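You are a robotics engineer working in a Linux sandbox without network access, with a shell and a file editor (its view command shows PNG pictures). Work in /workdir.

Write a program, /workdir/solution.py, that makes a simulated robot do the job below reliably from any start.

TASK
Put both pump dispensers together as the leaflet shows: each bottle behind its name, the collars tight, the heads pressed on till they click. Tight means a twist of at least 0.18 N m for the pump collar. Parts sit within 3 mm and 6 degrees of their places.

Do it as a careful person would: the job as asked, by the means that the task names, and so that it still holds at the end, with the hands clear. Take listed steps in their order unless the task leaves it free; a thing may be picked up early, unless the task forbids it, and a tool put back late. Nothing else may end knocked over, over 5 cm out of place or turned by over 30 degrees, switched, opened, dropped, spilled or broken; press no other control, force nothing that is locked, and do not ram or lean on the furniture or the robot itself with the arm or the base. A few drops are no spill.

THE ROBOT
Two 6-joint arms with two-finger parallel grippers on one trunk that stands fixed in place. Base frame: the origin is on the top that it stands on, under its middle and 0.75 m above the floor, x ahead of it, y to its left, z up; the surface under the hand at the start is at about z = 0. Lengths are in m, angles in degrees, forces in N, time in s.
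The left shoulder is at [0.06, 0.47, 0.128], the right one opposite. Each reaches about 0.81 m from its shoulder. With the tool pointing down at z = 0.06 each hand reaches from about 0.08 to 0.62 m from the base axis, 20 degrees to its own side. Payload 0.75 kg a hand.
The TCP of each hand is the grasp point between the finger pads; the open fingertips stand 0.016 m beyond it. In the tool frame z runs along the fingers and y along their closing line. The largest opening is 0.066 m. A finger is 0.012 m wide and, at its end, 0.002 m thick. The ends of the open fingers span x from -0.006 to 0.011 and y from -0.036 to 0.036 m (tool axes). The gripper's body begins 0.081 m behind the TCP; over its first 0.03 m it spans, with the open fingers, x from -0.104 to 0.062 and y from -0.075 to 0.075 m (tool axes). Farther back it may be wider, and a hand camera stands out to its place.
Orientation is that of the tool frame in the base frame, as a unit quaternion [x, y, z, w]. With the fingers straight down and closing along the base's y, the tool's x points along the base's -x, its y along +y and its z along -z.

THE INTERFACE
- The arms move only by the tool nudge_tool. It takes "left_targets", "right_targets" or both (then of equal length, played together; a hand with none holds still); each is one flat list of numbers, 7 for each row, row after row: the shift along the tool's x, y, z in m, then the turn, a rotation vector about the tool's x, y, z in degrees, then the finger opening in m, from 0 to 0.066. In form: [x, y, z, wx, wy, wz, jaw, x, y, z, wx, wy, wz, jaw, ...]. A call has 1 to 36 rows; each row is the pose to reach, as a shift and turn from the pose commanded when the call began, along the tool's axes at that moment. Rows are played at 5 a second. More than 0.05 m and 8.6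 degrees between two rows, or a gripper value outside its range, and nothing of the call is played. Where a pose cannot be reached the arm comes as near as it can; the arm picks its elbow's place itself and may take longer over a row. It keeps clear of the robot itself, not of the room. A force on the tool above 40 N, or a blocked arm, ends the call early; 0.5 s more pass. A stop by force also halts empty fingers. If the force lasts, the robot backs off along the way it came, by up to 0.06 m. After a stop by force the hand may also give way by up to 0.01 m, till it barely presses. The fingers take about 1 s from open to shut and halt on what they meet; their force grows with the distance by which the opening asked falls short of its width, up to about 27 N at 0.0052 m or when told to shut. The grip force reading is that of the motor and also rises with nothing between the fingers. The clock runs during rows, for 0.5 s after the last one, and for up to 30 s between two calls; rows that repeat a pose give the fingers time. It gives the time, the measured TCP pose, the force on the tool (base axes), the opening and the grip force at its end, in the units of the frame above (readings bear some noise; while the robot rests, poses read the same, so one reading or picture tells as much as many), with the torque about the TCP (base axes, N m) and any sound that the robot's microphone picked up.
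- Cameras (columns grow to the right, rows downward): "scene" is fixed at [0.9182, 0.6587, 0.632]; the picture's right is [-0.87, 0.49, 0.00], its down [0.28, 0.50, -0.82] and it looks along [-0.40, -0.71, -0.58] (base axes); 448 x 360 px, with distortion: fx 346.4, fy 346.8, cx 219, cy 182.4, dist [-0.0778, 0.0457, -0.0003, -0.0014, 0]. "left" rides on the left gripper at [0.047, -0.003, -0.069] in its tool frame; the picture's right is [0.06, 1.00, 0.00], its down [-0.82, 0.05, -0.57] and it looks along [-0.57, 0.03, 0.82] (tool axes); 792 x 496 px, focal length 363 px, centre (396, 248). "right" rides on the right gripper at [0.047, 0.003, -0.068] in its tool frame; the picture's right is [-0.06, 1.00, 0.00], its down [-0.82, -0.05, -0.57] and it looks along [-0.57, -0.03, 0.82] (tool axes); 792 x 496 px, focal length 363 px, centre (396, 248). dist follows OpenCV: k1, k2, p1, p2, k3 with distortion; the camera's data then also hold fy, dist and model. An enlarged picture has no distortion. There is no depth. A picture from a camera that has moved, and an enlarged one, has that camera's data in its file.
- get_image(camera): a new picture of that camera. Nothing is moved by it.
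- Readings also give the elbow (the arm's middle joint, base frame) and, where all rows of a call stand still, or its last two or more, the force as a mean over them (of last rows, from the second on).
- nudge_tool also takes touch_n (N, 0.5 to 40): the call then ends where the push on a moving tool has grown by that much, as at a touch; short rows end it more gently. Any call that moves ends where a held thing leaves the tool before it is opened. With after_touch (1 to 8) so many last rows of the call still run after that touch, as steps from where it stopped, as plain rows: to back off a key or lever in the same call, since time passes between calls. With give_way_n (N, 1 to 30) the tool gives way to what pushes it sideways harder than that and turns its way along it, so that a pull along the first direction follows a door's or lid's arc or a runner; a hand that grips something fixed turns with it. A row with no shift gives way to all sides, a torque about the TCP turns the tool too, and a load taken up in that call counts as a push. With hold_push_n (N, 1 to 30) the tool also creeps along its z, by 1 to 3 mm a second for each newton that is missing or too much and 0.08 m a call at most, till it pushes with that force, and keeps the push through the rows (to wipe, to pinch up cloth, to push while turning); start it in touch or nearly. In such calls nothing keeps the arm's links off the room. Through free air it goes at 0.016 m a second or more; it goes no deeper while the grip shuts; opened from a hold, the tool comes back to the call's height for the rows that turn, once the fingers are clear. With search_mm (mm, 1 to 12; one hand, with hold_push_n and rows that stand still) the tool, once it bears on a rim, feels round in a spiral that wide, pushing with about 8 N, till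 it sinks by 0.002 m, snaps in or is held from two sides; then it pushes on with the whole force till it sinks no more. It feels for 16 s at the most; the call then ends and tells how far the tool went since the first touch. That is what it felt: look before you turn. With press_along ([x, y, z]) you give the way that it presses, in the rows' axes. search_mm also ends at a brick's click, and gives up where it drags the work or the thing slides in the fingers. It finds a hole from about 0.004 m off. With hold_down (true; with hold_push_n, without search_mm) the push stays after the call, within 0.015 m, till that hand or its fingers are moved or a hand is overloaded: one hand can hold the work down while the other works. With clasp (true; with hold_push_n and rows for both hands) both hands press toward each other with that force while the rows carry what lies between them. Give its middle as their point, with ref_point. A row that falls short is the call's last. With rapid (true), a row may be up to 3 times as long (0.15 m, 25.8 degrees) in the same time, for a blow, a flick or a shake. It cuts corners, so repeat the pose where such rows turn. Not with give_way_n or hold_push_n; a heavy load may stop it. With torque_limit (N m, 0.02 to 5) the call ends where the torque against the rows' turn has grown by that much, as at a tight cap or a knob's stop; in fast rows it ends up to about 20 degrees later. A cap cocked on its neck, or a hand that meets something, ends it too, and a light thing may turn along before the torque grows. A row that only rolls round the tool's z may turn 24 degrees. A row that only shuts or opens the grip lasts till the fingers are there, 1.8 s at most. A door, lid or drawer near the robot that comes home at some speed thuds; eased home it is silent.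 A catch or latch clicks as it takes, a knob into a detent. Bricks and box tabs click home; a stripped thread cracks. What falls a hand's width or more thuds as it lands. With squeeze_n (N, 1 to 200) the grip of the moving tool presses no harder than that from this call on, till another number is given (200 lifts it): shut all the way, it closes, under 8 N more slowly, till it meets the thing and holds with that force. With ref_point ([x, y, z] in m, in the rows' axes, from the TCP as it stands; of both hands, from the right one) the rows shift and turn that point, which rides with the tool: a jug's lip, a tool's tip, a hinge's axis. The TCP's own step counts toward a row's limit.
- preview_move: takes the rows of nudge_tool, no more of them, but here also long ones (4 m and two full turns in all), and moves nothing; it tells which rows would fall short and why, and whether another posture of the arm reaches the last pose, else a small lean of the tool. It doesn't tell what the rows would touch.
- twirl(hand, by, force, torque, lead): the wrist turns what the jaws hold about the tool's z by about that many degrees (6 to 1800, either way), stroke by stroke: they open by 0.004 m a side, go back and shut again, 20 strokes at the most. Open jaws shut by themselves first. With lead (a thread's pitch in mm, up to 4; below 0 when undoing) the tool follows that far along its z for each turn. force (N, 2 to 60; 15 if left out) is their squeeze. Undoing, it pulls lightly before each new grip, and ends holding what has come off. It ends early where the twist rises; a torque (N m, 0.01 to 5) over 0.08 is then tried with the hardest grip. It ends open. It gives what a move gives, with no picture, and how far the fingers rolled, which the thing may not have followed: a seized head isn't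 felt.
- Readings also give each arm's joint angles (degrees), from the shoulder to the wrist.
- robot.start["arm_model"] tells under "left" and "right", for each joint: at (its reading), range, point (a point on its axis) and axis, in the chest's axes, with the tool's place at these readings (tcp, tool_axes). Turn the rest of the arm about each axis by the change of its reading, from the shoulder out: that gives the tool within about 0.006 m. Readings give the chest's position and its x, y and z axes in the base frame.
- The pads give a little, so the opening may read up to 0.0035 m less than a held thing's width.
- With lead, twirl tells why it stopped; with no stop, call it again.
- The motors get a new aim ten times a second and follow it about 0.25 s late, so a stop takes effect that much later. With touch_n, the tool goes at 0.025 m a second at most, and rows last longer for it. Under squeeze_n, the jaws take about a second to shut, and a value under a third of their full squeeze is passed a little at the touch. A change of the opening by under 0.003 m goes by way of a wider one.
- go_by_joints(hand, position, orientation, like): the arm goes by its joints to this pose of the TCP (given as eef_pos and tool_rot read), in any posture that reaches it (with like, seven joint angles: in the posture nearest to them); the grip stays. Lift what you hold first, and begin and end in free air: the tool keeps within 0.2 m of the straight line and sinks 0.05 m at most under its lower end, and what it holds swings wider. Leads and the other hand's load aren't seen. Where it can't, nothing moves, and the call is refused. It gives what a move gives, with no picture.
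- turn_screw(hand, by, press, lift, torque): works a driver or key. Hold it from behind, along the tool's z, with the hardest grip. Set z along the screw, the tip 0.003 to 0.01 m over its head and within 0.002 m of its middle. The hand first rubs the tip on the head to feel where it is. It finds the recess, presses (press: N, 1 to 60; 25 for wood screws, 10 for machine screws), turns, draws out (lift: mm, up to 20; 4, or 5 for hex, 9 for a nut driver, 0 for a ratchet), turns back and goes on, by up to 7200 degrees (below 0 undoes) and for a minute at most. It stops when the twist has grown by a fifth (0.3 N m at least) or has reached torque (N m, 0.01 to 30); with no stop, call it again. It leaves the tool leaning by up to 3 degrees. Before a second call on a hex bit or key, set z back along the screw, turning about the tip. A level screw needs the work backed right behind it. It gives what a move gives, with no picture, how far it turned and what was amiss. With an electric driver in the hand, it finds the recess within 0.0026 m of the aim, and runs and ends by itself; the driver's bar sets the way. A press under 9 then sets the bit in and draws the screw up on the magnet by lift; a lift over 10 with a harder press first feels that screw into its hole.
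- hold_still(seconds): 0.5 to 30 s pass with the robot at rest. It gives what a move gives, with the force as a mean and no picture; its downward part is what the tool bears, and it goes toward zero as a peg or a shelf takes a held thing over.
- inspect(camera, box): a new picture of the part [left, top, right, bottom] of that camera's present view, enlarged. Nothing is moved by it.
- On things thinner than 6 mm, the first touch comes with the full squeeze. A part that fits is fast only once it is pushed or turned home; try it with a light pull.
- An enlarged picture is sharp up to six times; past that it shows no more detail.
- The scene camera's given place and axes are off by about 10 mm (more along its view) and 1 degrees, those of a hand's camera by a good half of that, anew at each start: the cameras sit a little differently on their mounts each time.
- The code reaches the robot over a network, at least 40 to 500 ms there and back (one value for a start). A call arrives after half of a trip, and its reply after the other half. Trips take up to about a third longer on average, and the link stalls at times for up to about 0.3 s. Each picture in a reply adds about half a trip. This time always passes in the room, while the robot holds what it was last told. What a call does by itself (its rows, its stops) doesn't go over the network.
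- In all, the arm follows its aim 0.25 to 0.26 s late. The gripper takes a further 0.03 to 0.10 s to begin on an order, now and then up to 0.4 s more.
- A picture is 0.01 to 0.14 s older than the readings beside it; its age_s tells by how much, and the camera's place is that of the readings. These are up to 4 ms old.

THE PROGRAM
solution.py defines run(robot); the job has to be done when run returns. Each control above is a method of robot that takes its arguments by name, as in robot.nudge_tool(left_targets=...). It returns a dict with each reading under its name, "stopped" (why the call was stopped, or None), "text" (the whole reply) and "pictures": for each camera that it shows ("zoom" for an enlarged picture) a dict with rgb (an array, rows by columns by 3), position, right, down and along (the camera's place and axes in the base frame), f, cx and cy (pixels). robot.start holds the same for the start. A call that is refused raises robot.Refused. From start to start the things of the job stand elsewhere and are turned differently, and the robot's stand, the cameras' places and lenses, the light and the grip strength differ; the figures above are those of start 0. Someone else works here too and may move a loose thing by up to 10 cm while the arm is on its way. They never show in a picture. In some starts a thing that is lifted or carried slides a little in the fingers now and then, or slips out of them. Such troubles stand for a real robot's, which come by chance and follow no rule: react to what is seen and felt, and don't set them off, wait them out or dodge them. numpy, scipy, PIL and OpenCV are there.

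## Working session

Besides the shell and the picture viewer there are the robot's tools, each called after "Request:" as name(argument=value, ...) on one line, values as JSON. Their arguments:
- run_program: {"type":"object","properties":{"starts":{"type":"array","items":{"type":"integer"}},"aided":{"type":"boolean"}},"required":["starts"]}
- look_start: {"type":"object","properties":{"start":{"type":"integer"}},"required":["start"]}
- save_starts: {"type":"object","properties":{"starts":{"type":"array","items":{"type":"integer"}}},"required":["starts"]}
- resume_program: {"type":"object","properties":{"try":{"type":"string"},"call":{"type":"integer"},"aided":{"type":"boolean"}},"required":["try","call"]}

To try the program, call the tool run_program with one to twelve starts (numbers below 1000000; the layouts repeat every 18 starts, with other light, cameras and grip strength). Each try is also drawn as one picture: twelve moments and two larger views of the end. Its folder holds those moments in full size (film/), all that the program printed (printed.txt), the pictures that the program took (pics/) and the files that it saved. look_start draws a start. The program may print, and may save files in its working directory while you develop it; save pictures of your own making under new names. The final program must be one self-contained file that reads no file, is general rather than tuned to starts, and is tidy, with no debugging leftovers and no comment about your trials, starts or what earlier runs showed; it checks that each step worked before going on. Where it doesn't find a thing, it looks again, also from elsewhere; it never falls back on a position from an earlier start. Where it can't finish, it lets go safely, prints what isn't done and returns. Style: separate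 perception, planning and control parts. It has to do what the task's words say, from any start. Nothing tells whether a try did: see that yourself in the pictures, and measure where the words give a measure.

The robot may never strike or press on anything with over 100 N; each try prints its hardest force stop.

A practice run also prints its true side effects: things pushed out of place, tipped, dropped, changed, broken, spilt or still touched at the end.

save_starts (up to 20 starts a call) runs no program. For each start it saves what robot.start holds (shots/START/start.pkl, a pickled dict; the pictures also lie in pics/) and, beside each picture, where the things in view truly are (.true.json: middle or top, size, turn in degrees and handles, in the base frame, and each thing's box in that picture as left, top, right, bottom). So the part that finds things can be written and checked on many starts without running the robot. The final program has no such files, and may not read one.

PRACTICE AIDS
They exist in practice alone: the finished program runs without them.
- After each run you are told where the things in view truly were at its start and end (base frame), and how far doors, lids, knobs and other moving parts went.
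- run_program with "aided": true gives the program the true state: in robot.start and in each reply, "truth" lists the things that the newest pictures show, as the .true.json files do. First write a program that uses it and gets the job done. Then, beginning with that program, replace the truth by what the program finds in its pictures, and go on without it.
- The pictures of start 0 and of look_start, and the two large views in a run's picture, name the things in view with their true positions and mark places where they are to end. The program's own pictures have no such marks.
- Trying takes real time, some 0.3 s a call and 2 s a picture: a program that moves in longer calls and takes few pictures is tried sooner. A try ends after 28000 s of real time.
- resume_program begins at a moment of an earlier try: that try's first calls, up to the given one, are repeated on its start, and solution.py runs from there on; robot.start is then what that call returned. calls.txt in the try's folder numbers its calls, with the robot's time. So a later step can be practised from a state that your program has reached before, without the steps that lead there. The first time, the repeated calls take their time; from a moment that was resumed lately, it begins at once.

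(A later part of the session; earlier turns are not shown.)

Request:
run_program(starts=[3,4,5,6,8,10,12,13], aided=true)

```text
start 3: the program ran to its end; ended at 1200 s after 618 calls; force stops 0; side effects: none; picture: runs/017_start3/film.png
truly, at the start (base frame, m): dispenser holder middle [0.619, -0.003, 0.019], turned 108.0 degrees; soap bottle middle [0.447, -0.327, 0.06], turned 88.0 degrees; neck seal middle [0.441, -0.227, 0.013], turned -92.0 degrees; pump barrel middle [0.532, -0.33, 0.062], turned -92.0 degrees; valve ball middle [0.511, -0.229, 0.027], turned -92.0 degrees; pump spring middle [0.586, -0.232, 0.021], turned -92.0 degrees; pump piston middle [0.602, -0.333, 0.03], turned -92.0 degrees; hand rub bottle middle [0.447, 0.368, 0.06], turned 89.0 degrees; neck seal middle [0.436, 0.268, 0.013], turned -91.0 degrees; pump barrel middle [0.532, 0.367, 0.062], turned -91.0 degrees; valve ball middle [0.506, 0.267, 0.027], turned -91.0 degrees; pump spring middle [0.581, 0.266, 0.021], turned -91.0 degrees; pump piston middle [0.602, 0.366, 0.03], turned -91.0 degrees; pump collar middle [0.668, -0.235, 0.022], turned -92.0 degrees; pump head middle [0.676, -0.336, 0.019], turned 88.0 degrees; pump collar middle [0.663, 0.265, 0.022], turned -91.0 degrees
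truly, at the end (base frame, m): dispenser holder middle [0.632, 0.001, 0.019], turned 107.0 degrees; soap bottle middle [0.645, -0.043, 0.064], turned 107.0 degrees; pump piston middle [0.646, -0.044, 0.139], turned -55.0 degrees; hand rub bottle middle [0.618, 0.045, 0.064], turned 109.0 degrees; pump piston middle [0.619, 0.044, 0.139], turned -157.0 degrees; pump collar middle [0.645, -0.043, 0.119], turned -63.0 degrees; pump head middle [0.663, -0.041, 0.163], turned 107.0 degrees; pump collar middle [0.618, 0.045, 0.119], turned -115.0 degrees; pump head middle [0.633, 0.051, 0.163], turned 118.0 degrees; hand rub pump board middle [0.551, 0.316, 0.042], turned 89.0 degrees; soap pump board middle [0.554, -0.281, 0.042], turned 88.0 degrees; napkin middle [0.383, -0.464, 0.02], its own corners [[0.359, -0.443, 0.001], [0.495, -0.436, 0.02], [0.465, -0.482, 0.064], [0.242, -0.484, 0.006]], 21% lying open; checked towel middle [0.346, 0.5, 0.023], its own corners [[0.341, 0.494, 0.001], [0.275, 0.428, 0.006], [0.381, 0.494, 0.03], [0.477, 0.477, 0.001]], 20% lying open; dispenser leaflet middle [0.205, 0.051, 0.133], turned 98.0 degrees

start 4: the program ran to its end; ended at 996 s after 609 calls; force stops 0; side effects: none; picture: runs/017_start4/film.png
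truly, at the start (base frame, m): dispenser holder middle [0.532, 0.038, 0.019], turned 88.0 degrees; soap bottle middle [0.439, -0.333, 0.06], turned 92.0 degrees; neck seal middle [0.426, -0.234, 0.013], turned -88.0 degrees; pump barrel middle [0.524, -0.331, 0.062], turned -88.0 degrees; valve ball middle [0.496, -0.232, 0.027], turned -88.0 degrees; pump spring middle [0.571, -0.229, 0.021], turned -88.0 degrees; pump piston middle [0.594, -0.328, 0.03], turned -88.0 degrees; hand rub bottle middle [0.422, 0.336, 0.06], turned 89.0 degrees; neck seal middle [0.409, 0.236, 0.013], turned -91.0 degrees; pump barrel middle [0.507, 0.333, 0.062], turned -91.0 degrees; valve ball middle [0.479, 0.234, 0.027], turned -91.0 degrees; pump spring middle [0.554, 0.232, 0.021], turned -91.0 degrees; pump piston middle [0.577, 0.332, 0.03], turned -91.0 degrees; pump collar middle [0.653, -0.227, 0.022], turned -88.0 degrees; pump head middle [0.668, -0.326, 0.019], turned 92.0 degrees; pump collar middle [0.636, 0.23, 0.022], turned -91.0 degrees
truly, at the end (base frame, m): dispenser holder middle [0.551, 0.042, 0.019], turned 86.0 degrees; soap bottle middle [0.547, -0.004, 0.064], turned 86.0 degrees; pump piston middle [0.549, -0.005, 0.139], turned -24.0 degrees; hand rub bottle middle [0.555, 0.088, 0.064], turned 87.0 degrees; pump piston middle [0.556, 0.088, 0.139], turned -171.0 degrees; pump collar middle [0.547, -0.004, 0.119], turned -77.0 degrees; pump head middle [0.568, -0.009, 0.16], turned 81.0 degrees; pump collar middle [0.555, 0.088, 0.119], turned -136.0 degrees; pump head middle [0.573, 0.088, 0.162], turned 87.0 degrees; hand rub pump board middle [0.526, 0.283, 0.042], turned 89.0 degrees; soap pump board middle [0.543, -0.28, 0.042], turned 92.0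 degrees; napkin middle [0.383, -0.464, 0.02], its own corners [[0.359, -0.443, 0.001], [0.495, -0.436, 0.02], [0.465, -0.482, 0.064], [0.242, -0.484, 0.006]], 21% lying open; checked towel middle [0.346, 0.5, 0.023], its own corners [[0.341, 0.494, 0.001], [0.275, 0.428, 0.006], [0.381, 0.494, 0.03], [0.477, 0.477, 0.001]], 20% lying open; dispenser leaflet middle [0.218, -0.043, 0.133], turned 98.0 degrees

start 5: the program ran to its end; ended at 1173 s after 666 calls; force stops 0; side effects: none; picture: runs/017_start5/film.png
truly, at the start (base frame, m): dispenser holder middle [0.445, -0.021, 0.019], turned 128.0 degrees; soap bottle middle [0.446, -0.34, 0.06], turned 91.0 degrees; neck seal middle [0.433, -0.24, 0.013], turned -89.0 degrees; pump barrel middle [0.531, -0.338, 0.062], turned -89.0 degrees; valve ball middle [0.503, -0.238, 0.027], turned -89.0 degrees; pump spring middle [0.578, -0.237, 0.021], turned -89.0 degrees; pump piston middle [0.6, -0.336, 0.03], turned -89.0 degrees; hand rub bottle middle [0.432, 0.285, 0.06], turned 105.0 degrees; neck seal middle [0.449, 0.186, 0.013], turned -75.0 degrees; pump barrel middle [0.514, 0.308, 0.062], turned -75.0 degrees; pump spring middle [0.589, 0.224, 0.021], turned -75.0 degrees; pump piston middle [0.582, 0.326, 0.03], turned -75.0 degrees; pump collar middle [0.66, -0.235, 0.022], turned -89.0 degrees; pump head middle [0.674, -0.334, 0.019], turned 91.0 degrees; pump collar middle [0.668, 0.246, 0.022], turned -75.0 degrees; pump head middle [0.653, 0.345, 0.019], turned 105.0 degrees
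truly, at the end (base frame, m): dispenser holder middle [0.458, -0.027, 0.019], turned 119.0 degrees; soap bottle middle [0.48, -0.067, 0.064], turned 120.0 degrees; pump piston middle [0.481, -0.068, 0.139], turned -40.0 degrees; hand rub bottle middle [0.436, 0.014, 0.064], turned 119.0 degrees; pump piston middle [0.437, 0.014, 0.139], turned -83.0 degrees; pump collar middle [0.48, -0.067, 0.119], turned -51.0 degrees; pump head middle [0.497, -0.063, 0.162], turned 115.0 degrees; pump collar middle [0.436, 0.014, 0.119], turned -86.0 degrees; pump head middle [0.453, 0.02, 0.162], turned 116.0 degrees; soap pump board middle [0.549, -0.287, 0.042], turned 91.0 degrees; hand rub pump board middle [0.546, 0.265, 0.042], turned 105.0 degrees; napkin middle [0.383, -0.464, 0.02], its own corners [[0.359, -0.443, 0.001], [0.495, -0.436, 0.02], [0.465, -0.482, 0.064], [0.242, -0.484, 0.006]], 21% lying open; checked towel middle [0.346, 0.5, 0.023], its own corners [[0.341, 0.494, 0.001], [0.275, 0.428, 0.006], [0.381, 0.494, 0.03], [0.477, 0.477, 0.001]], 20% lying open; dispenser leaflet middle [0.198, 0.014, 0.133], turned 101.0 degrees

start 6: the program ran to its end; ended at 1035 s after 622 calls; force stops 0; side effects: none; picture: runs/017_start6/film.png
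truly, at the start (base frame, m): dispenser holder middle [0.432, 0.022, 0.019], turned 120.0 degrees; soap bottle middle [0.455, -0.352, 0.06], turned 91.0 degrees; neck seal middle [0.444, -0.252, 0.013], turned -89.0 degrees; pump barrel middle [0.54, -0.351, 0.062], turned -89.0 degrees; valve ball middle [0.514, -0.251, 0.027], turned -89.0 degrees; pump spring middle [0.589, -0.25, 0.021], turned -89.0 degrees; pump piston middle [0.61, -0.35, 0.03], turned -89.0 degrees; hand rub bottle middle [0.442, 0.326, 0.06], turned 89.0 degrees; neck seal middle [0.431, 0.226, 0.013], turned -91.0 degrees; pump barrel middle [0.527, 0.325, 0.062], turned -91.0 degrees; valve ball middle [0.501, 0.225, 0.027], turned -91.0 degrees; pump spring middle [0.576, 0.224, 0.021], turned -91.0 degrees; pump piston middle [0.597, 0.324, 0.03], turned -91.0 degrees; pump collar middle [0.671, -0.249, 0.022], turned -89.0 degrees; pump head middle [0.684, -0.349, 0.019], turned 91.0 degrees; pump collar middle [0.658, 0.223, 0.022], turned -91.0 degrees
truly, at the end (base frame, m): dispenser holder middle [0.444, 0.013, 0.019], turned 111.0 degrees; soap bottle middle [0.46, -0.031, 0.064], turned 111.0 degrees; pump piston middle [0.461, -0.031, 0.139], turned 13.0 degrees; hand rub bottle middle [0.429, 0.055, 0.064], turned 111.0 degrees; pump piston middle [0.43, 0.055, 0.139], turned -86.0 degrees; pump collar middle [0.46, -0.031, 0.119], turned -51.0 degrees; pump head middle [0.476, -0.025, 0.164], turned 114.0 degrees; pump collar middle [0.429, 0.055, 0.119], turned -103.0 degrees; pump head middle [0.445, 0.06, 0.163], turned 110.0 degrees; hand rub pump board middle [0.547, 0.275, 0.042], turned 89.0 degrees; soap pump board middle [0.559, -0.301, 0.042], turned 91.0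 degrees; napkin middle [0.383, -0.464, 0.02], its own corners [[0.359, -0.443, 0.001], [0.495, -0.436, 0.02], [0.465, -0.482, 0.064], [0.242, -0.484, 0.006]], 21% lying open; checked towel middle [0.346, 0.5, 0.023], its own corners [[0.341, 0.494, 0.001], [0.275, 0.428, 0.006], [0.381, 0.494, 0.03], [0.477, 0.477, 0.001]], 20% lying open; dispenser leaflet middle [0.194, 0.016, 0.133], turned 100.0 degrees

start 8: the program ran to its end; ended at 1074 s after 647 calls; force stops 0; side effects: none; picture: runs/017_start8/film.png
truly, at the start (base frame, m): dispenser holder middle [0.502, 0.001, 0.019], turned 84.0 degrees; soap bottle middle [0.452, -0.32, 0.06], turned 90.0 degrees; neck seal middle [0.442, -0.22, 0.013], turned -90.0 degrees; pump barrel middle [0.537, -0.321, 0.062], turned -90.0 degrees; valve ball middle [0.512, -0.22, 0.027], turned -90.0 degrees; pump spring middle [0.587, -0.221, 0.021], turned -90.0 degrees; pump piston middle [0.607, -0.321, 0.03], turned -90.0 degrees; hand rub bottle middle [0.427, 0.304, 0.06], turned 83.0 degrees; neck seal middle [0.405, 0.206, 0.013], turned -97.0 degrees; pump barrel middle [0.511, 0.294, 0.062], turned -97.0 degrees; valve ball middle [0.474, 0.197, 0.027], turned -97.0 degrees; pump spring middle [0.549, 0.188, 0.021], turned -97.0 degrees; pump piston middle [0.581, 0.285, 0.03], turned -97.0 degrees; pump collar middle [0.669, -0.221, 0.022], turned -90.0 degrees; pump head middle [0.68, -0.321, 0.019], turned 90.0 degrees; pump collar middle [0.63, 0.178, 0.022], turned -97.0 degrees
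truly, at the end (base frame, m): dispenser holder middle [0.457, -0.033, 0.019], turned 85.0 degrees; soap bottle middle [0.453, -0.079, 0.064], turned 85.0 degrees; pump piston middle [0.455, -0.079, 0.139], turned -70.0 degrees; hand rub bottle middle [0.46, 0.012, 0.064], turned 85.0 degrees; pump piston middle [0.461, 0.013, 0.139], turned -177.0 degrees; pump collar middle [0.453, -0.079, 0.119], turned -85.0 degrees; pump head middle [0.473, -0.079, 0.161], turned 89.0 degrees; pump collar middle [0.46, 0.012, 0.119], turned -138.0 degrees; pump head middle [0.48, 0.013, 0.161], turned 88.0 degrees; hand rub pump board middle [0.525, 0.242, 0.042], turned 83.0 degrees; soap pump board middle [0.557, -0.271, 0.042], turned 90.0 degrees; napkin middle [0.383, -0.464, 0.02], its own corners [[0.359, -0.443, 0.001], [0.495, -0.436, 0.02], [0.465, -0.482, 0.064], [0.242, -0.484, 0.006]], 21% lying open; checked towel middle [0.346, 0.5, 0.023], its own corners [[0.341, 0.494, 0.001], [0.275, 0.428, 0.006], [0.381, 0.494, 0.03], [0.477, 0.477, 0.001]], 20% lying open; dispenser leaflet middle [0.217, 0.01, 0.133], turned 86.0 degrees

start 10: the program ran to its end; ended at 1089 s after 592 calls; force stops 0; side effects: none; picture: runs/017_start10/film.png
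truly, at the start (base frame, m): dispenser holder middle [0.506, -0.009, 0.019], turned 76.0 degrees; soap bottle middle [0.436, -0.311, 0.06], turned 88.0 degrees; neck seal middle [0.431, -0.21, 0.013], turned -92.0 degrees; pump barrel middle [0.521, -0.314, 0.062], turned -92.0 degrees; valve ball middle [0.501, -0.213, 0.027], turned -92.0 degrees; pump spring middle [0.576, -0.216, 0.021], turned -92.0 degrees; pump piston middle [0.591, -0.317, 0.03], turned -92.0 degrees; hand rub bottle middle [0.437, 0.296, 0.06], turned 98.0 degrees; neck seal middle [0.441, 0.195, 0.013], turned -82.0 degrees; pump barrel middle [0.522, 0.307, 0.062], turned -82.0 degrees; valve ball middle [0.511, 0.205, 0.027], turned -82.0 degrees; pump spring middle [0.585, 0.215, 0.021], turned -82.0 degrees; pump piston middle [0.591, 0.317, 0.03], turned -82.0 degrees; pump collar middle [0.657, -0.22, 0.022], turned -92.0 degrees; pump head middle [0.665, -0.32, 0.019], turned 88.0 degrees; pump collar middle [0.666, 0.226, 0.022], turned -82.0 degrees
truly, at the end (base frame, m): dispenser holder middle [0.5, -0.006, 0.019], turned 79.0 degrees; soap bottle middle [0.491, -0.052, 0.064], turned 79.0 degrees; pump piston middle [0.491, -0.053, 0.139], turned -80.0 degrees; hand rub bottle middle [0.508, 0.039, 0.064], turned 79.0 degrees; pump piston middle [0.509, 0.038, 0.139], turned -56.0 degrees; pump collar middle [0.491, -0.052, 0.119], turned -93.0 degrees; pump head middle [0.507, -0.058, 0.162], turned 78.0 degrees; pump collar middle [0.508, 0.039, 0.119], turned -134.0 degrees; pump head middle [0.527, 0.033, 0.161], turned 77.0 degrees; soap pump board middle [0.543, -0.265, 0.042], turned 88.0 degrees; hand rub pump board middle [0.547, 0.261, 0.042], turned 98.0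 degrees; napkin middle [0.383, -0.464, 0.02], its own corners [[0.359, -0.443, 0.001], [0.495, -0.436, 0.02], [0.465, -0.482, 0.064], [0.242, -0.484, 0.006]], 21% lying open; checked towel middle [0.346, 0.5, 0.023], its own corners [[0.341, 0.494, 0.001], [0.275, 0.428, 0.006], [0.381, 0.494, 0.03], [0.477, 0.477, 0.001]], 20% lying open; dispenser leaflet middle [0.208, -0.05, 0.133], turned 77.0 degrees

start 12: the program ran to its end; ended at 1144 s after 623 calls; force stops 0; side effects: none; picture: runs/017_start12/film.png
truly, at the start (base frame, m): dispenser holder middle [0.455, -0.012, 0.019], turned 111.0 degrees; soap bottle middle [0.443, -0.314, 0.06], turned 85.0 degrees; neck seal middle [0.441, -0.213, 0.013], turned -95.0 degrees; pump barrel middle [0.528, -0.321, 0.062], turned -95.0 degrees; valve ball middle [0.511, -0.219, 0.027], turned -95.0 degrees; pump spring middle [0.586, -0.225, 0.021], turned -95.0 degrees; pump piston middle [0.598, -0.326, 0.03], turned -95.0 degrees; hand rub bottle middle [0.425, 0.305, 0.06], turned 97.0 degrees; neck seal middle [0.427, 0.204, 0.013], turned -83.0 degrees; pump barrel middle [0.509, 0.315, 0.062], turned -83.0 degrees; pump spring middle [0.571, 0.221, 0.021], turned -83.0 degrees; pump piston middle [0.579, 0.323, 0.03], turned -83.0 degrees; pump collar middle [0.668, -0.232, 0.022], turned -95.0 degrees; pump head middle [0.671, -0.333, 0.019], turned 85.0 degrees; pump collar middle [0.652, 0.231, 0.022], turned -83.0 degrees; pump head middle [0.652, 0.332, 0.019], turned 97.0 degrees
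truly, at the end (base frame, m): dispenser holder middle [0.461, -0.012, 0.019], turned 108.0 degrees; soap bottle middle [0.476, -0.055, 0.064], turned 108.0 degrees; pump piston middle [0.476, -0.054, 0.139], turned -59.0 degrees; hand rub bottle middle [0.446, 0.033, 0.064], turned 108.0 degrees; pump piston middle [0.446, 0.032, 0.139], turned -16.0 degrees; pump collar middle [0.476, -0.055, 0.119], turned -64.0 degrees; pump head middle [0.493, -0.046, 0.162], turned 110.0 degrees; pump collar middle [0.446, 0.033, 0.119], turned -111.0 degrees; pump head middle [0.46, 0.036, 0.163], turned 107.0 degrees; hand rub pump board middle [0.535, 0.268, 0.042], turned 97.0 degrees; soap pump board middle [0.552, -0.273, 0.042], turned 85.0 degrees; napkin middle [0.383, -0.464, 0.02], its own corners [[0.359, -0.443, 0.001], [0.495, -0.436, 0.02], [0.465, -0.482, 0.064], [0.242, -0.484, 0.006]], 21% lying open; checked towel middle [0.346, 0.5, 0.023], its own corners [[0.341, 0.494, 0.001], [0.275, 0.428, 0.006], [0.381, 0.494, 0.03], [0.477, 0.477, 0.001]], 20% lying open; dispenser leaflet middle [0.215, -0.038, 0.133], turned 81.0 degrees

start 13: the program ran to its end; ended at 1201 s after 623 calls; force stops 0; side effects: none; picture: runs/017_start13/film.png
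truly, at the start (base frame, m): dispenser holder middle [0.593, -0.055, 0.019], turned 106.0 degrees; soap bottle middle [0.452, -0.353, 0.06], turned 92.0 degrees; neck seal middle [0.439, -0.253, 0.013], turned -88.0 degrees; pump barrel middle [0.537, -0.351, 0.062], turned -88.0 degrees; pump spring middle [0.584, -0.249, 0.021], turned -88.0 degrees; pump piston middle [0.607, -0.349, 0.03], turned -88.0 degrees; hand rub bottle middle [0.411, 0.328, 0.06], turned 92.0 degrees; neck seal middle [0.404, 0.228, 0.013], turned -88.0 degrees; pump barrel middle [0.496, 0.331, 0.062], turned -88.0 degrees; valve ball middle [0.474, 0.23, 0.027], turned -88.0 degrees; pump spring middle [0.549, 0.233, 0.021], turned -88.0 degrees; pump piston middle [0.566, 0.333, 0.03], turned -88.0 degrees; pump collar middle [0.666, -0.247, 0.022], turned -88.0 degrees; pump head middle [0.68, -0.347, 0.019], turned 92.0 degrees; pump collar middle [0.631, 0.236, 0.022], turned -88.0 degrees; pump head middle [0.639, 0.336, 0.019], turned 92.0 degrees
truly, at the end (base frame, m): dispenser holder middle [0.597, -0.056, 0.019], turned 103.0 degrees; soap bottle middle [0.607, -0.1, 0.064], turned 103.0 degrees; pump piston middle [0.607, -0.099, 0.139], turned 11.0 degrees; hand rub bottle middle [0.588, -0.01, 0.064], turned 103.0 degrees; pump piston middle [0.589, -0.01, 0.139], turned -83.0 degrees; pump collar middle [0.607, -0.1, 0.119], turned -57.0 degrees; pump head middle [0.623, -0.094, 0.162], turned 106.0 degrees; pump collar middle [0.588, -0.01, 0.119], turned -117.0 degrees; pump head middle [0.606, -0.005, 0.162], turned 102.0 degrees; hand rub pump board middle [0.517, 0.282, 0.042], turned 92.0 degrees; soap pump board middle [0.555, -0.3, 0.042], turned 92.0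 degrees; napkin middle [0.383, -0.464, 0.02], its own corners [[0.359, -0.443, 0.001], [0.495, -0.436, 0.02], [0.465, -0.482, 0.064], [0.242, -0.484, 0.006]], 21% lying open; checked towel middle [0.346, 0.5, 0.023], its own corners [[0.341, 0.494, 0.001], [0.275, 0.428, 0.006], [0.381, 0.494, 0.03], [0.477, 0.477, 0.001]], 20% lying open; dispenser leaflet middle [0.234, -0.108, 0.133], turned 86.0 degrees
```

```bash
cd /workdir/runs; for s in 3 4 5 6 8 10 12 13; do echo "== $s"; cat 017_start$s/printed.txt; grep -E "TROUBLE|END|Traceback|thud|left the tool|FAILED" 017_start$s/log.txt | cut -c1-170; done
```

```text
== 3
 106   191 settle line_up 8 FAILED [ 1.63 -0.96  1.61 -0.16 -0.33  0.01]
 179   306 settle line_up 8 FAILED [-0.63 -0.61 -1.03  0.08  0.01  0.13]
 317   533 settle line_up 8 FAILED [-0.9  -0.58 -1.21 -0.16  0.26 -0.13]
 445   827 TROUBLE a move was stopped (stopped in row 5 (right hand): the torque grew by the amount asked; the commanded pose is now the measured one)
 452   835 settle tighten 3 FAILED [-1.09  0.4  -4.14  0.53 -0.55 -0.49]
 454   840 TROUBLE a move was stopped (stopped in row 6 (right hand): the torque grew by the amount asked; the commanded pose is now the measured one)
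 487   896 settle tighten 3 FAILED [-0.04 -0.15  2.37 -0.7  -0.29 -0.31]
 538  1064 TROUBLE a move was stopped (stopped in row 20 (left hand): the torque grew by the amount asked; the commanded pose is now the measured one)
 545  1075 settle tighten 3 FAILED [-1.63  1.72 -5.62 -0.35  0.74 -0.3 ]
 547  1079 TROUBLE a move was stopped (stopped in row 6 (left hand): the torque grew by the amount asked; the commanded pose is now the measured one)
 619  1200 clear_away END [] 2.3s
== 4
 110   158 settle line_up 8 FAILED [ 0.76 -0.81  0.02  0.16  0.05  0.35]
 304   433 settle line_up 8 FAILED [-1.15 -0.58 -0.99 -0.24  0.33  0.06]
 426   677 TROUBLE a move was stopped (stopped in row 11 (right hand): the torque grew by the amount asked; the commanded pose is now the measured one)
 433   684 settle tighten 3 FAILED [-0.34 -0.07 -2.24 -0.15 -0.8  -0.41]
 435   687 TROUBLE a move was stopped (stopped in row 3 (right hand): the torque grew by the amount asked; the commanded pose is now the measured one)
 517   875 TROUBLE a move was stopped (stopped in row 27 (left hand): the torque grew by the amount asked; the commanded pose is now the measured one)
 526   888 TROUBLE a move was stopped (stopped in row 5 (left hand): the torque grew by the amount asked; the commanded pose is now the measured one)
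 544   908 settle reach_for 8 FAILED [ 0.58  0.04  1.57 -0.08  0.21  0.04]
 610   996 clear_away END [] 2.2s
== 5
 109   188 TROUBLE the bottle does not go in
 132   220 settle line_up 8 FAILED [-0.68  1.15 -0.88  0.47  0.27  0.29]
 160   260 settle line_up 8 FAILED [-0.51 -0.86 -0.29 -0.27  0.   -0.06]
 209   330 settle line_up 8 FAILED [-1.97 -1.06 -1.84  0.01  0.26  0.08]
 254   399 settle line_up 8 FAILED [-0.25 -0.73 -1.04 -0.3   0.4   0.09]
 338   526 settle line_up 8 FAILED [ 0.91  0.45 -1.84  0.35 -0.07  0.17]
 364   563 settle line_up 8 FAILED [ 0.22 -0.87 -0.9  -0.36 -0.06  0.02]
 383   588 settle reach_for 8 FAILED [-0.27 -0.41 -0.96 -0.03 -0.06  0.1 ]
 425   669 settle tighten 3 FAILED [ 1.56  0.87 -0.55  0.74 -0.65 -0.46]
 480   804 settle tighten 3 FAILED [-0.8  -1.07  0.35  0.03 -0.22  0.02]
 482   810 TROUBLE a move was stopped (stopped in row 12 (right hand): the torque grew by the amount asked; the commanded pose is now the measured one)
 489   818 settle tighten 3 FAILED [ 0.32  0.24 -3.08  0.38 -0.95 -0.77]
 491   822 TROUBLE a move was stopped (stopped in row 5 (right hand): the torque grew by the amount asked; the commanded pose is now the measured one)
 578  1034 TROUBLE a move was stopped (stopped in row 29 (left hand): the torque grew by the amount asked; the commanded pose is now the measured one)
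 585  1045 settle tighten 3 FAILED [-0.25  0.78 -5.23 -0.12  0.17 -0.96]
 587  1050 TROUBLE a move was stopped (stopped in row 8 (left hand): the torque grew by the amount asked; the commanded pose is now the measured one)
 667  1173 clear_away END [] 2.2s
== 6
  84   126 settle line_up 8 FAILED [-0.6  -0.77 -1.16 -0.14  0.15 -0.02]
 160   224 settle line_up 8 FAILED [-0.13  0.67 -1.66  0.06 -0.23  0.2 ]
 421   670 TROUBLE a move was stopped (stopped in row 25 (right hand): the torque grew by the amount asked; the commanded pose is now the measured one)
 428   679 settle tighten 3 FAILED [ 0.99 -1.08 -7.69 -1.24  0.03 -0.26]
 430   682 TROUBLE a move was stopped (stopped in row 3 (right hand): the torque grew by the amount asked; the commanded pose is now the measured one)
 516   878 TROUBLE a move was stopped (stopped in row 28 (left hand): the torque grew by the amount asked; the commanded pose is now the measured one)
 523   888 settle tighten 3 FAILED [-0.71  0.02 -3.32  0.04  0.54 -0.48]
 525   890 TROUBLE a move was stopped (stopped in row 3 (left hand): the torque grew by the amount asked; the commanded pose is now the measured one)
 552   929 TROUBLE the head does not go in
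 623  1035 clear_away END [] 4.1s
== 8
  43    68 TROUBLE the holder has moved
 211   313 settle line_up 8 FAILED [-0.7   0.15 -1.61 -0.25 -0.28  0.3 ]
 298   430 settle line_up 8 FAILED [-0.88  1.71 -0.5   0.53  0.02  0.07]
 403   604 settle tighten 3 FAILED [-1.42  0.67  0.27  0.14  0.58  0.38]
 417   634 settle tighten 3 FAILED [ 1.04  0.91 -0.79 -0.42  0.22  0.65]
 451   712 TROUBLE a move was stopped (stopped in row 12 (right hand): the torque grew by the amount asked; the commanded pose is now the measured one)
 460   723 TROUBLE a move was stopped (stopped in row 3 (right hand): the torque grew by the amount asked; the commanded pose is now the measured one)
 478   745 settle reach_for 8 FAILED [-0.73  0.95 -1.36  0.01  0.51  0.61]
 540   898 settle tighten 3 FAILED [-0.91 -0.94 -2.41  0.1   0.61 -0.12]
 547   920 TROUBLE a move was stopped (stopped in row 12 (left hand): the torque grew by the amount asked; the commanded pose is now the measured one)
 554   928 settle tighten 3 FAILED [-2.06  1.3  -8.76  0.15  0.78 -0.61]
 556   932 TROUBLE a move was stopped (stopped in row 5 (left hand): the torque grew by the amount asked; the commanded pose is now the measured one)
 606   995 settle line_up 8 FAILED [ 0.21 -0.14  1.92 -0.39 -0.23  0.11]
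 624  1021    >> ['stopped in row 7 (right hand): the held thing left the tool; the commanded pose is now the measured one'] stopped in row 7 (right hand): the held thing
 624  1021 TROUBLE a move was stopped (stopped in row 7 (right hand): the held thing left the tool; the commanded pose is now the measured one)
 648  1074 clear_away END [] 14.1s
== 10
 417   731 TROUBLE a move was stopped (stopped in row 12 (right hand): the torque grew by the amount asked; the commanded pose is now the measured one)
 425   743 TROUBLE a move was stopped (stopped in row 6 (right hand): the torque grew by the amount asked; the commanded pose is now the measured one)
 506   951 TROUBLE a move was stopped (stopped in row 11 (left hand): the torque grew by the amount asked; the commanded pose is now the measured one)
 513   960 settle tighten 3 FAILED [-0.72  0.09 -3.96 -0.39  0.39 -0.81]
 515   964 TROUBLE a move was stopped (stopped in row 3 (left hand): the torque grew by the amount asked; the commanded pose is now the measured one)
 593  1089 clear_away END [] 1.9s
== 12
  94   164 settle line_up 8 FAILED [-0.57 -0.69  0.09 -0.55  0.14 -0.04]
 256   416    >> ['stopped in row 1 (right hand): the held thing left the tool; the commanded pose is now the measured one'] stopped in row 1 (right hand): the held thing
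 256   416 TROUBLE a move was stopped (stopped in row 1 (right hand): the held thing left the tool; the commanded pose is now the measured one)
 403   671 settle tighten 3 FAILED [-0.44 -1.03 -3.36 -0.87  0.46  0.37]
 458   800 TROUBLE a move was stopped (stopped in row 12 (right hand): the torque grew by the amount asked; the commanded pose is now the measured one)
 465   809 settle tighten 3 FAILED [ 0.04  0.06 -3.68 -0.73 -0.23 -0.15]
 467   813 TROUBLE a move was stopped (stopped in row 6 (right hand): the torque grew by the amount asked; the commanded pose is now the measured one)
 541  1012 TROUBLE a move was stopped (stopped in row 12 (left hand): the torque grew by the amount asked; the commanded pose is now the measured one)
 548  1021 settle tighten 3 FAILED [-1.13  0.31 -6.13 -0.52  0.7  -0.48]
 550  1025 TROUBLE a move was stopped (stopped in row 5 (left hand): the torque grew by the amount asked; the commanded pose is now the measured one)
 624  1144 clear_away END [] 1.9s
== 13
 445   830 TROUBLE a move was stopped (stopped in row 8 (right hand): the torque grew by the amount asked; the commanded pose is now the measured one)
 452   839 settle tighten 3 FAILED [-0.67 -0.4  -3.57 -0.03 -1.15 -0.47]
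 454   843 TROUBLE a move was stopped (stopped in row 3 (right hand): the torque grew by the amount asked; the commanded pose is now the measured one)
 494   930 settle tighten 3 FAILED [ 0.12 -0.87 -2.11  0.39  0.93  0.53]
 524  1015 settle tighten 3 FAILED [ 0.08  0.83 -2.52 -0.08  0.3  -0.13]
 540  1064 TROUBLE a move was stopped (stopped in row 18 (left hand): the torque grew by the amount asked; the commanded pose is now the measured one)
 547  1075 settle tighten 3 FAILED [-1.43  0.27 -9.4   0.1   0.69 -0.52]
 549  1079 TROUBLE a move was stopped (stopped in row 4 (left hand): the torque grew by the amount asked; the commanded pose is now the measured one)
 567  1104 settle reach_for 8 FAILED [ 0.49  0.49 -0.94  0.22  0.32  0.17]
 624  1200 clear_away END [] 1.9s
```

View /workdir/runs/017_start3/film.png

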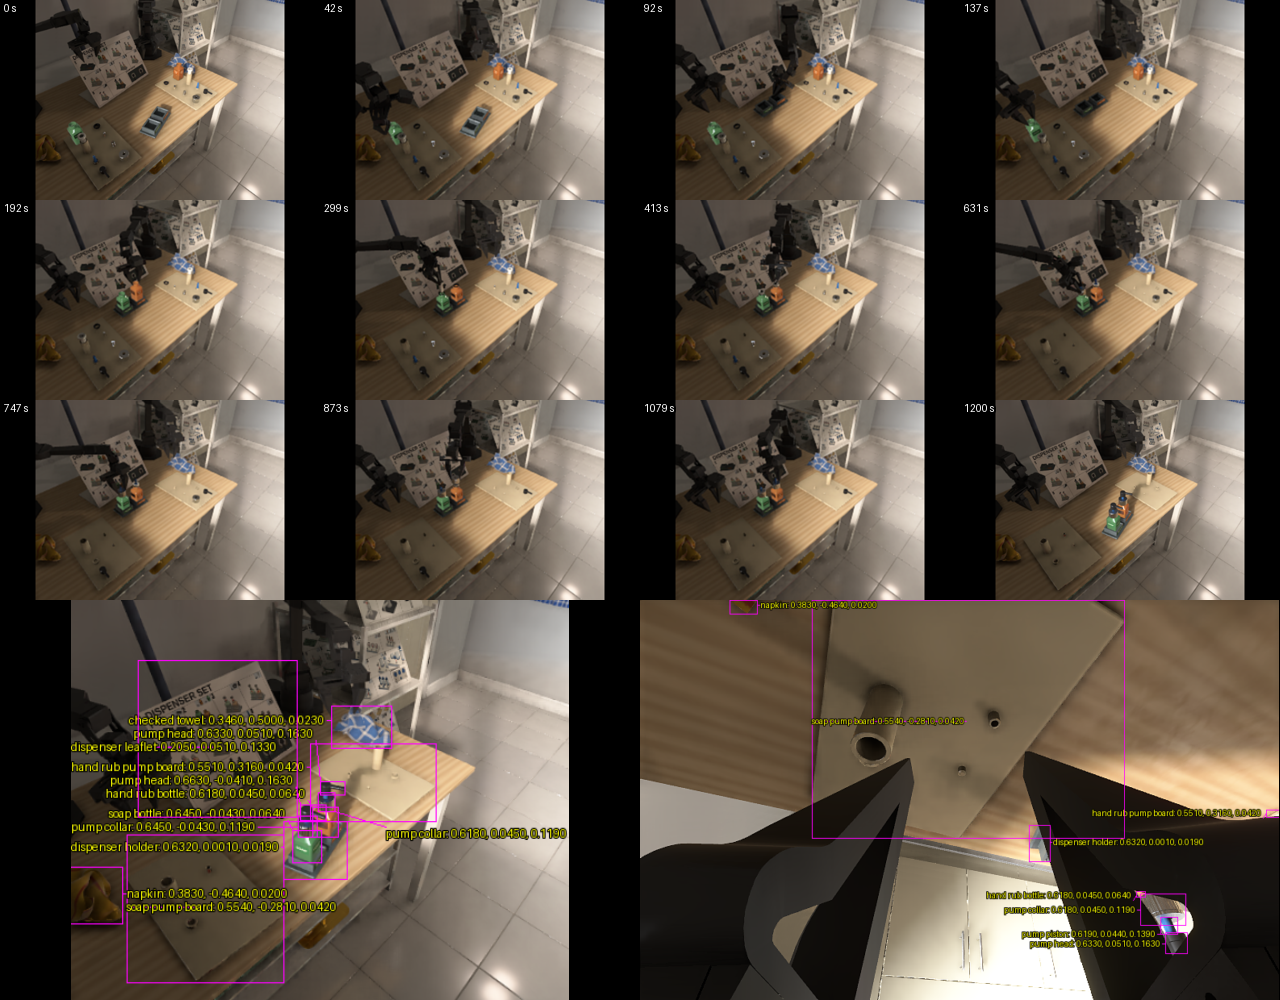

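```bash
cd /workdir/runs && awk '$1>=245 && $1<=285' 017_start12/log.txt | cut -c1-190; echo; awk '$1>=612' 017_start8/log.txt | cut -c1-190
```

```text
 248   404 plan_grip right spring tilt 22 swerve 0 
 250   407 locate see_part spring [588.8 -225.2 z7.2 y-43.2 l0.7] sc 0.62 n 181 TRUE(586 -225 z8..33 y-185 l0) 
 252   409 locate see_part spring [588.9 -225.5 z6.6 y-63.2 l0.5] sc 0.57 n 199 TRUE(586 -225 z8..33 y-185 l0) 
 253   411 settle reach_for 1  [-0.32 -0.62  0.1  -0.23 -0.    0.13]
 256   416    >> ['stopped in row 1 (right hand): the held thing left the tool; the commanded pose is now the measured one'] stopped in row 1 (right hand): the held thing left the tool; the 
 256   416 TROUBLE a move was stopped (stopped in row 1 (right hand): the held thing left the tool; the commanded pose is now the measured one)
 259   421 plan_grip right spring tilt 22 swerve -0 
 261   424 locate see_part spring [578.5 -231.1 z35.4 y-63.0 l0.6] sc 0.32 n 176 TRUE(586 -226 z8..33 y-184 l0) 
 263   426 locate see_part spring [576.2 -232.3 z34.5 y58.1 l0.8] sc 0.24 n 198 TRUE(586 -226 z8..33 y-184 l0) 
 265   430 locate search_part spring [589.4 -224.4 z6.5 y-62.4 l1.0] sc 0.56 n 172 TRUE(586 -226 z8..33 y-184 l0) 1.7s
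 267   434 locate see_part spring [589.5 -225.1 z8.1 y137.2 l0.1] sc 0.63 n 169 TRUE(586 -226 z8..33 y-184 l0) 
 267   434 plan_grip right spring tilt 22 swerve 0 
 269   437 locate see_part spring [586.7 -226.5 z9.2 y96.7 l0.5] sc 0.60 n 174 TRUE(586 -226 z8..33 y-184 l0) 
 271   439 locate see_part spring [588.4 -226.2 z6.4 y-142.8 l0.3] sc 0.56 n 187 TRUE(586 -226 z8..33 y-184 l0) 
 274   443 settle reach_for 3  [-0.3   0.28  0.86 -0.07  0.63  0.06]
 278   450 see_held held spring [439.4 -48.2 z150.1 y-119.7 l0.5] sc 0.60 n 155 TRUE(436 -50 z153..178 y-155 l1) at [ 1.98 -0.04 12.86] gap 13.5 
 278   450 locate see_holder holder (442.3 -3.0 -0.6 y-0.2 l0.8) sc 0.64 n 524 TRUE(438 -5 z0..38 y0 l0) 
 278   450 match_fitted guide barrel [442.9 -49.5 z20.8 y-0.2 l1.4] sc 0.79 n 183 TRUE(438 -52 z22..129 y-156 l0) 
 280   453 see_held held spring [441.7 -50.5 z130.9 y-119.7 l0.5] sc 0.59 n 153 TRUE(438 -52 z134..159 y-156 l1) at [ 1.64 -0.03 13.45] gap 13.5 
 280   453 locate see_holder holder (442.6 -3.4 -0.2 y-0.0 l0.5) sc 0.62 n 531 TRUE(438 -5 z0..38 y0 l0) 
 280   453 match_fitted guide barrel [442.3 -52.0 z21.2 y-0.0 l1.5] sc 0.72 n 150 TRUE(438 -52 z22..129 y-156 l0) 
 280   453 settle line_up 0  [ 0.13  0.21  1.05  0.38  0.31 -0.27]
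 281   455 lower 31 True [-0.26  0.69  0.15  0.16 -0.   -0.05] 
 282   457 lower 26.5 True [-0.18  1.01  0.82  0.14  0.07 -0.04] 

 613  1001 settle press_on 2  [-0.01  0.22  0.78  0.04  0.02 -0.09]
 616  1004 match_fitted done head [423.5 51.3 z152.4 y2.1 l0.6] sc 0.82 n 224 TRUE(447 52 z152..174 y1 l1) 
 618  1008 plan_slide right [  0.  -45.8  64. ] tilt 54 w 50 share 1.0 from (433.6 4.6 0.0 y1.7 l0.0) to (463.3 -38.2 0.0 y-7.2 l0.0) 
 620  1012 locate see_holder holder (433.7 5.1 0.8 y1.5 l0.1) sc 0.55 n 440 TRUE(433 6 z0..38 y2 l0) 0.8s
 622  1016 settle grip_holder 1  [-0.92 -0.22  1.4  -0.09  0.47  0.89]
 624  1021    >> ['stopped in row 7 (right hand): the held thing left the tool; the commanded pose is now the measured one'] stopped in row 7 (right hand): the held thing left the tool; the 
 624  1021 TROUBLE a move was stopped (stopped in row 7 (right hand): the held thing left the tool; the commanded pose is now the measured one)
 624  1021    push [ 2.33 -4.42  0.  ] miss [-26.49  26.99   0.05   0.52   0.83   4.38] lag6 0.00 F [ 1.7 -0.5  0.3] T [0.03 0.08 0.07] gap 0.0
 629  1030 search_holder (469.7 -20.4 0.0 y19.7 l0.0)TRUE(469 -18 z0..38 y20 l0) 5.1s
 631  1038 search_holder (469.9 -19.7 -0.0 y20.0 l0.0)TRUE(469 -18 z0..38 y20 l0) 5.7s
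 633  1047 plan_slide right [  0.  -45.8  64. ] tilt 54 w 50 share 1.0 from (469.9 -19.7 0.0 y20.0 l0.0) to (463.3 -38.2 0.0 y-7.2 l0.0) 
 635  1052 locate see_holder holder (470.3 -20.8 -0.3 y20.0 l1.0) sc 0.47 n 437 TRUE(469 -18 z0..38 y20 l0) 0.8s
 636  1056 settle grip_holder 0  [ 0.65 -1.02 -0.76 -0.01 -0.02 -0.17]
 638  1059    push [-4.06 -2.92  0.  ] miss [12.94 -7.8  -0.04 -0.03  0.09 -2.76] lag6 -0.73 F [10.1  6.7 -0.4] T [0.01 0.02 0.66] gap 49.0
 642  1064 drag [ 3.46 -2.8  -1.4  -0.27 -0.14 -0.21] 
 645  1067 locate see_holder holder (457.2 -34.6 -0.0 y-4.9 l1.1) sc 0.58 n 468 TRUE(457 -33 z0..38 y-5 l0) 0.8s
 648  1074 clear_away END [] 14.1s
 648  1074 cpu 98.444703873
```

```bash
cd /workdir/runs && awk '$1>=528' 017_start6/log.txt | cut -c1-230
```

```text
 529   893 match_fitted done collar [445.9 41.2 z104.4 y-0.1 l0.4] sc 0.61 n 146 TRUE(439 40 z105..133 y-212 l0) 
 531   898 plan_grip right head tilt 22 swerve 0 
 533   901 locate see_part head [668.7 -349.7 z8.0 y0.5 l0.1] sc 0.73 n 227 TRUE(684 -349 z8..30 y1 l0) 
 535   903 locate see_part head [668.6 -349.6 z8.2 y0.6 l0.2] sc 0.76 n 211 TRUE(684 -349 z8..30 y1 l0) 
 540   908 settle reach_for 5  [ 0.44  0.55 -0.27 -0.23 -0.06  0.12]
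 544   916 see_held held head [439.8 -52.1 z180.3 y1.3 l0.1] sc 0.74 n 164 TRUE(455 -50 z179..202 y2 l0) at [ 3.19  0.01 13.96] gap 23.5 
 544   916 locate see_holder holder (440.9 -6.5 0.6 y0.7 l0.6) sc 0.45 n 317 TRUE(439 -6 z0..38 y1 l0) 0.7s
 544   916 match_fitted guide piston [441.6 -54.0 z117.2 y0.7 l1.2] sc 0.50 n 116 TRUE(440 -53 z116..161 y-100 l1) 
 546   918 see_held held head [441.3 -54.3 z163.8 y0.9 l0.2] sc 0.74 n 164 TRUE(456 -53 z163..185 y1 l0) at [ 3.21  0.03 13.91] gap 23.5 
 546   918 locate see_holder holder (441.2 -6.1 -0.0 y0.7 l0.7) sc 0.47 n 303 TRUE(439 -6 z0..38 y1 l0) 
 546   918 match_fitted guide piston [438.0 -54.7 z116.4 y0.8 l6.5] sc 0.53 n 78 TRUE(440 -53 z116..161 y-100 l1) 
 548   921 settle line_up 2  [-0.01 -0.4   0.55  0.38  0.27  0.08]
 550   925    push [-0.  -0.  -1.5] miss [ 0.38  0.29 -4.6  -0.52  0.52  0.29] lag6 0.20 F [5.8 8.9 4.4] T [-0.01  0.03 -0.06] gap 23.5
 551   928    push [-0.  -0.  -1.5] miss [ 0.44 -0.12 -4.66 -0.56  0.61  0.03] lag6 0.01 F [6.  8.6 5.5] T [-0.07 -0.05 -0.12] gap 23.5
 551   928 lower 5 False [ 0.29 -0.27 -4.67 -0.56  0.61  0.03] 
 552   929 TROUBLE the head does not go in
 556   936 see_held held head [432.9 -56.4 z186.7 y0.1 l2.4] sc 0.76 n 162 TRUE(448 -55 z184..209 y0 l3) at [ 3.82  0.03 15.78] gap 23.5 
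 556   936 locate see_holder holder (441.3 -6.3 -0.6 y0.9 l0.7) sc 0.47 n 325 TRUE(439 -6 z0..38 y1 l0) 
 556   936 match_fitted guide piston [442.8 -54.0 z115.8 y0.8 l5.6] sc 0.48 n 89 TRUE(440 -53 z117..161 y-100 l1) 
 558   939 see_held held head [445.7 -55.2 z161.2 y1.3 l0.4] sc 0.77 n 163 TRUE(460 -53 z160..183 y2 l1) at [ 3.86  0.02 15.73] gap 23.5 
 558   939 locate see_holder holder (440.9 -6.6 0.6 y0.8 l0.6) sc 0.49 n 275 TRUE(439 -6 z0..38 y1 l0) 
 558   939 match_fitted guide piston [443.8 -53.8 z116.8 y0.8 l1.8] sc 0.69 n 46 TRUE(440 -53 z117..161 y-100 l1) 
 559   940 settle line_up 1  [-0.56  0.13 -0.13 -0.39 -0.43 -0.27]
 560   942 lower 5 True [ 0.43 -1.38 -1.5  -0.17  0.09 -0.28] 
 561   943    >> ['heard: snap'] None
 561   943    push [-0. -0. -7.] miss [ 1.27  0.42  0.75  0.04 -0.09 -0.1 ] lag6 -0.22 F [2.7 4.7 8.2] T [-0.11 -0.07  0.11] gap 23.5
 562   943     state collar(440 -52 z105..133 y-161 l0) piston(441 -53 z116..161 y-100 l2) head(457 -53 z153..175 y1 l0) bottle(440 -52 z12..116 y1 l0) holder(439 -6 z0..38 y1 l0)
 564   944     state collar(441 -51 z105..134 y-161 l1) piston(442 -52 z117..161 y-100 l2) head(458 -51 z153..175 y1 l0) bottle(440 -52 z12..117 y1 l1) holder(439 -6 z0..38 y1 l0)
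 568   948 settle press_on 4  [ 0.5   0.13 -1.5  -0.05  0.19 -0.11]
 571   951 match_fitted done head [442.2 -54.6 z154.3 y0.7 l0.4] sc 0.76 n 221 TRUE(457 -53 z153..175 y1 l0) 
 573   955 plan_grip left head tilt 22 swerve -15 
 575   958 locate see_part head [662.2 323.7 z8.3 y-1.4 l0.2] sc 0.75 n 234 TRUE(671 323 z8..30 y-1 l0) 
 577   960 locate see_part head [662.6 323.3 z7.6 y-1.1 l0.1] sc 0.79 n 217 TRUE(671 323 z8..30 y-1 l0) 
 578   961 settle reach_for 1  [ 0.55  0.11  0.22  0.07 -0.36  0.04]
 582   969 see_held held head [445.4 37.2 z184.1 y-0.7 l0.6] sc 0.85 n 146 TRUE(454 36 z183..206 y0 l0) at [ 3.    0.07 13.83] gap 23.5 
 582   969 locate see_holder holder (446.6 -4.2 1.4 y1.3 l0.2) sc 0.52 n 415 TRUE(439 -6 z0..38 y1 l0) 0.5s
 582   969 match_fitted guide piston [445.2 40.8 z118.3 y1.3 l2.7] sc 0.69 n 120 TRUE(439 39 z116..161 y-195 l2) 
 584   971 see_held held head [445.2 38.8 z168.6 y1.2 l0.3] sc 0.83 n 147 TRUE(454 38 z168..190 y2 l0) at [ 2.99  0.07 13.87] gap 23.5 
 584   971 locate see_holder holder (446.8 -4.3 0.4 y0.9 l0.2) sc 0.55 n 426 TRUE(439 -6 z0..38 y1 l0) 
 584   971 match_fitted guide piston [446.8 40.2 z117.8 y0.9 l3.3] sc 0.68 n 61 TRUE(439 39 z116..161 y-195 l2) 
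 586   974 settle line_up 2  [ 0.29  0.24 -0.94 -0.51  0.31 -0.15]
 587   975 lower 5 True [-0.3   1.31 -1.7   0.35  0.29  0.12] 
 588   976    >> ['heard: snap'] None
 588   976    push [-0. -0. -7.] miss [ 1.35 -1.51  1.42 -0.43 -0.26  0.01] lag6 0.23 F [ 0.2 -1.9  8.3] T [-0.01 -0.15 -0.04] gap 23.2
 589   976     state collar(439 40 z105..133 y-212 l0) piston(438 41 z116..161 y-194 l2) head(453 41 z152..175 y1 l1) bottle(439 40 z12..116 y2 l0) holder(439 -6 z0..38 y1 l0)
 591   977     state collar(439 40 z105..133 y-212 l0) piston(439 39 z116..161 y-194 l3) head(455 38 z152..175 y1 l1) bottle(439 40 z12..116 y2 l0) holder(439 -6 z0..38 y1 l0)
 592   978 settle press_on 1  [-0.1  -0.   -0.24  0.06  0.09 -0.07]
 595   981 match_fitted done head [445.9 40.4 z154.1 y1.4 l0.5] sc 0.81 n 227 TRUE(455 40 z152..175 y1 l1) 
 597   985 plan_slide right [  0.  -45.8  64. ] tilt 61 w 50 share 0.7 from (447.0 -5.2 0.0 y1.0 l0.0) to (433.1 20.0 0.0 y29.9 l0.0) 
 599   990 locate see_holder holder (440.0 -6.1 1.0 y1.1 l0.5) sc 0.49 n 391 TRUE(439 -6 z0..38 y1 l0) 0.7s
 600   993 settle grip_holder 0  [ 1.63  0.83  0.4   0.03  0.22 -0.18]
 602   996    push [2.62 4.26 0.  ] miss [-12.21   7.96  -0.59   0.15   0.49   2.27] lag6 -0.05 F [-9.6 -8.3  1.2] T [ 0.03  0.   -0.55] gap 49.3
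 606  1001 drag [-4.05  3.16 -0.96 -0.1   0.16  0.31] 
 609  1004 locate see_holder holder (445.2 6.6 -1.3 y17.6 l1.7) sc 0.41 n 393 TRUE(443 10 z0..38 y18 l0) 0.9s
 611  1011 plan_slide right [  0.  -45.8  64. ] tilt 70 w 50 share 0.5 from (445.2 6.6 0.0 y17.6 l0.0) to (433.1 20.0 0.0 y29.9 l0.0) 
 613  1017 locate see_holder holder (444.2 8.4 0.8 y17.7 l0.2) sc 0.38 n 379 TRUE(443 10 z0..38 y18 l0) 0.7s
 615  1021 settle grip_holder 1  [ 0.75  0.18  1.5   1.84  0.03 -0.35]
 617  1024    push [-0.42  4.98  0.  ] miss [-3.67  1.5  -2.58  0.17  0.15  0.88] lag6 0.38 F [ -7.3 -13.6   3.2] T [-0.17 -0.13 -0.5 ] gap 49.0
 617  1024 drag [-3.67  1.5  -2.58  0.17  0.15  0.88] 
 620  1027 locate see_holder holder (446.0 11.1 0.5 y20.6 l0.3) sc 0.43 n 381 TRUE(444 13 z0..38 y21 l0) 1.1s
 623  1035 clear_away END [] 4.1s
 623  1035 cpu 81.482877243
```

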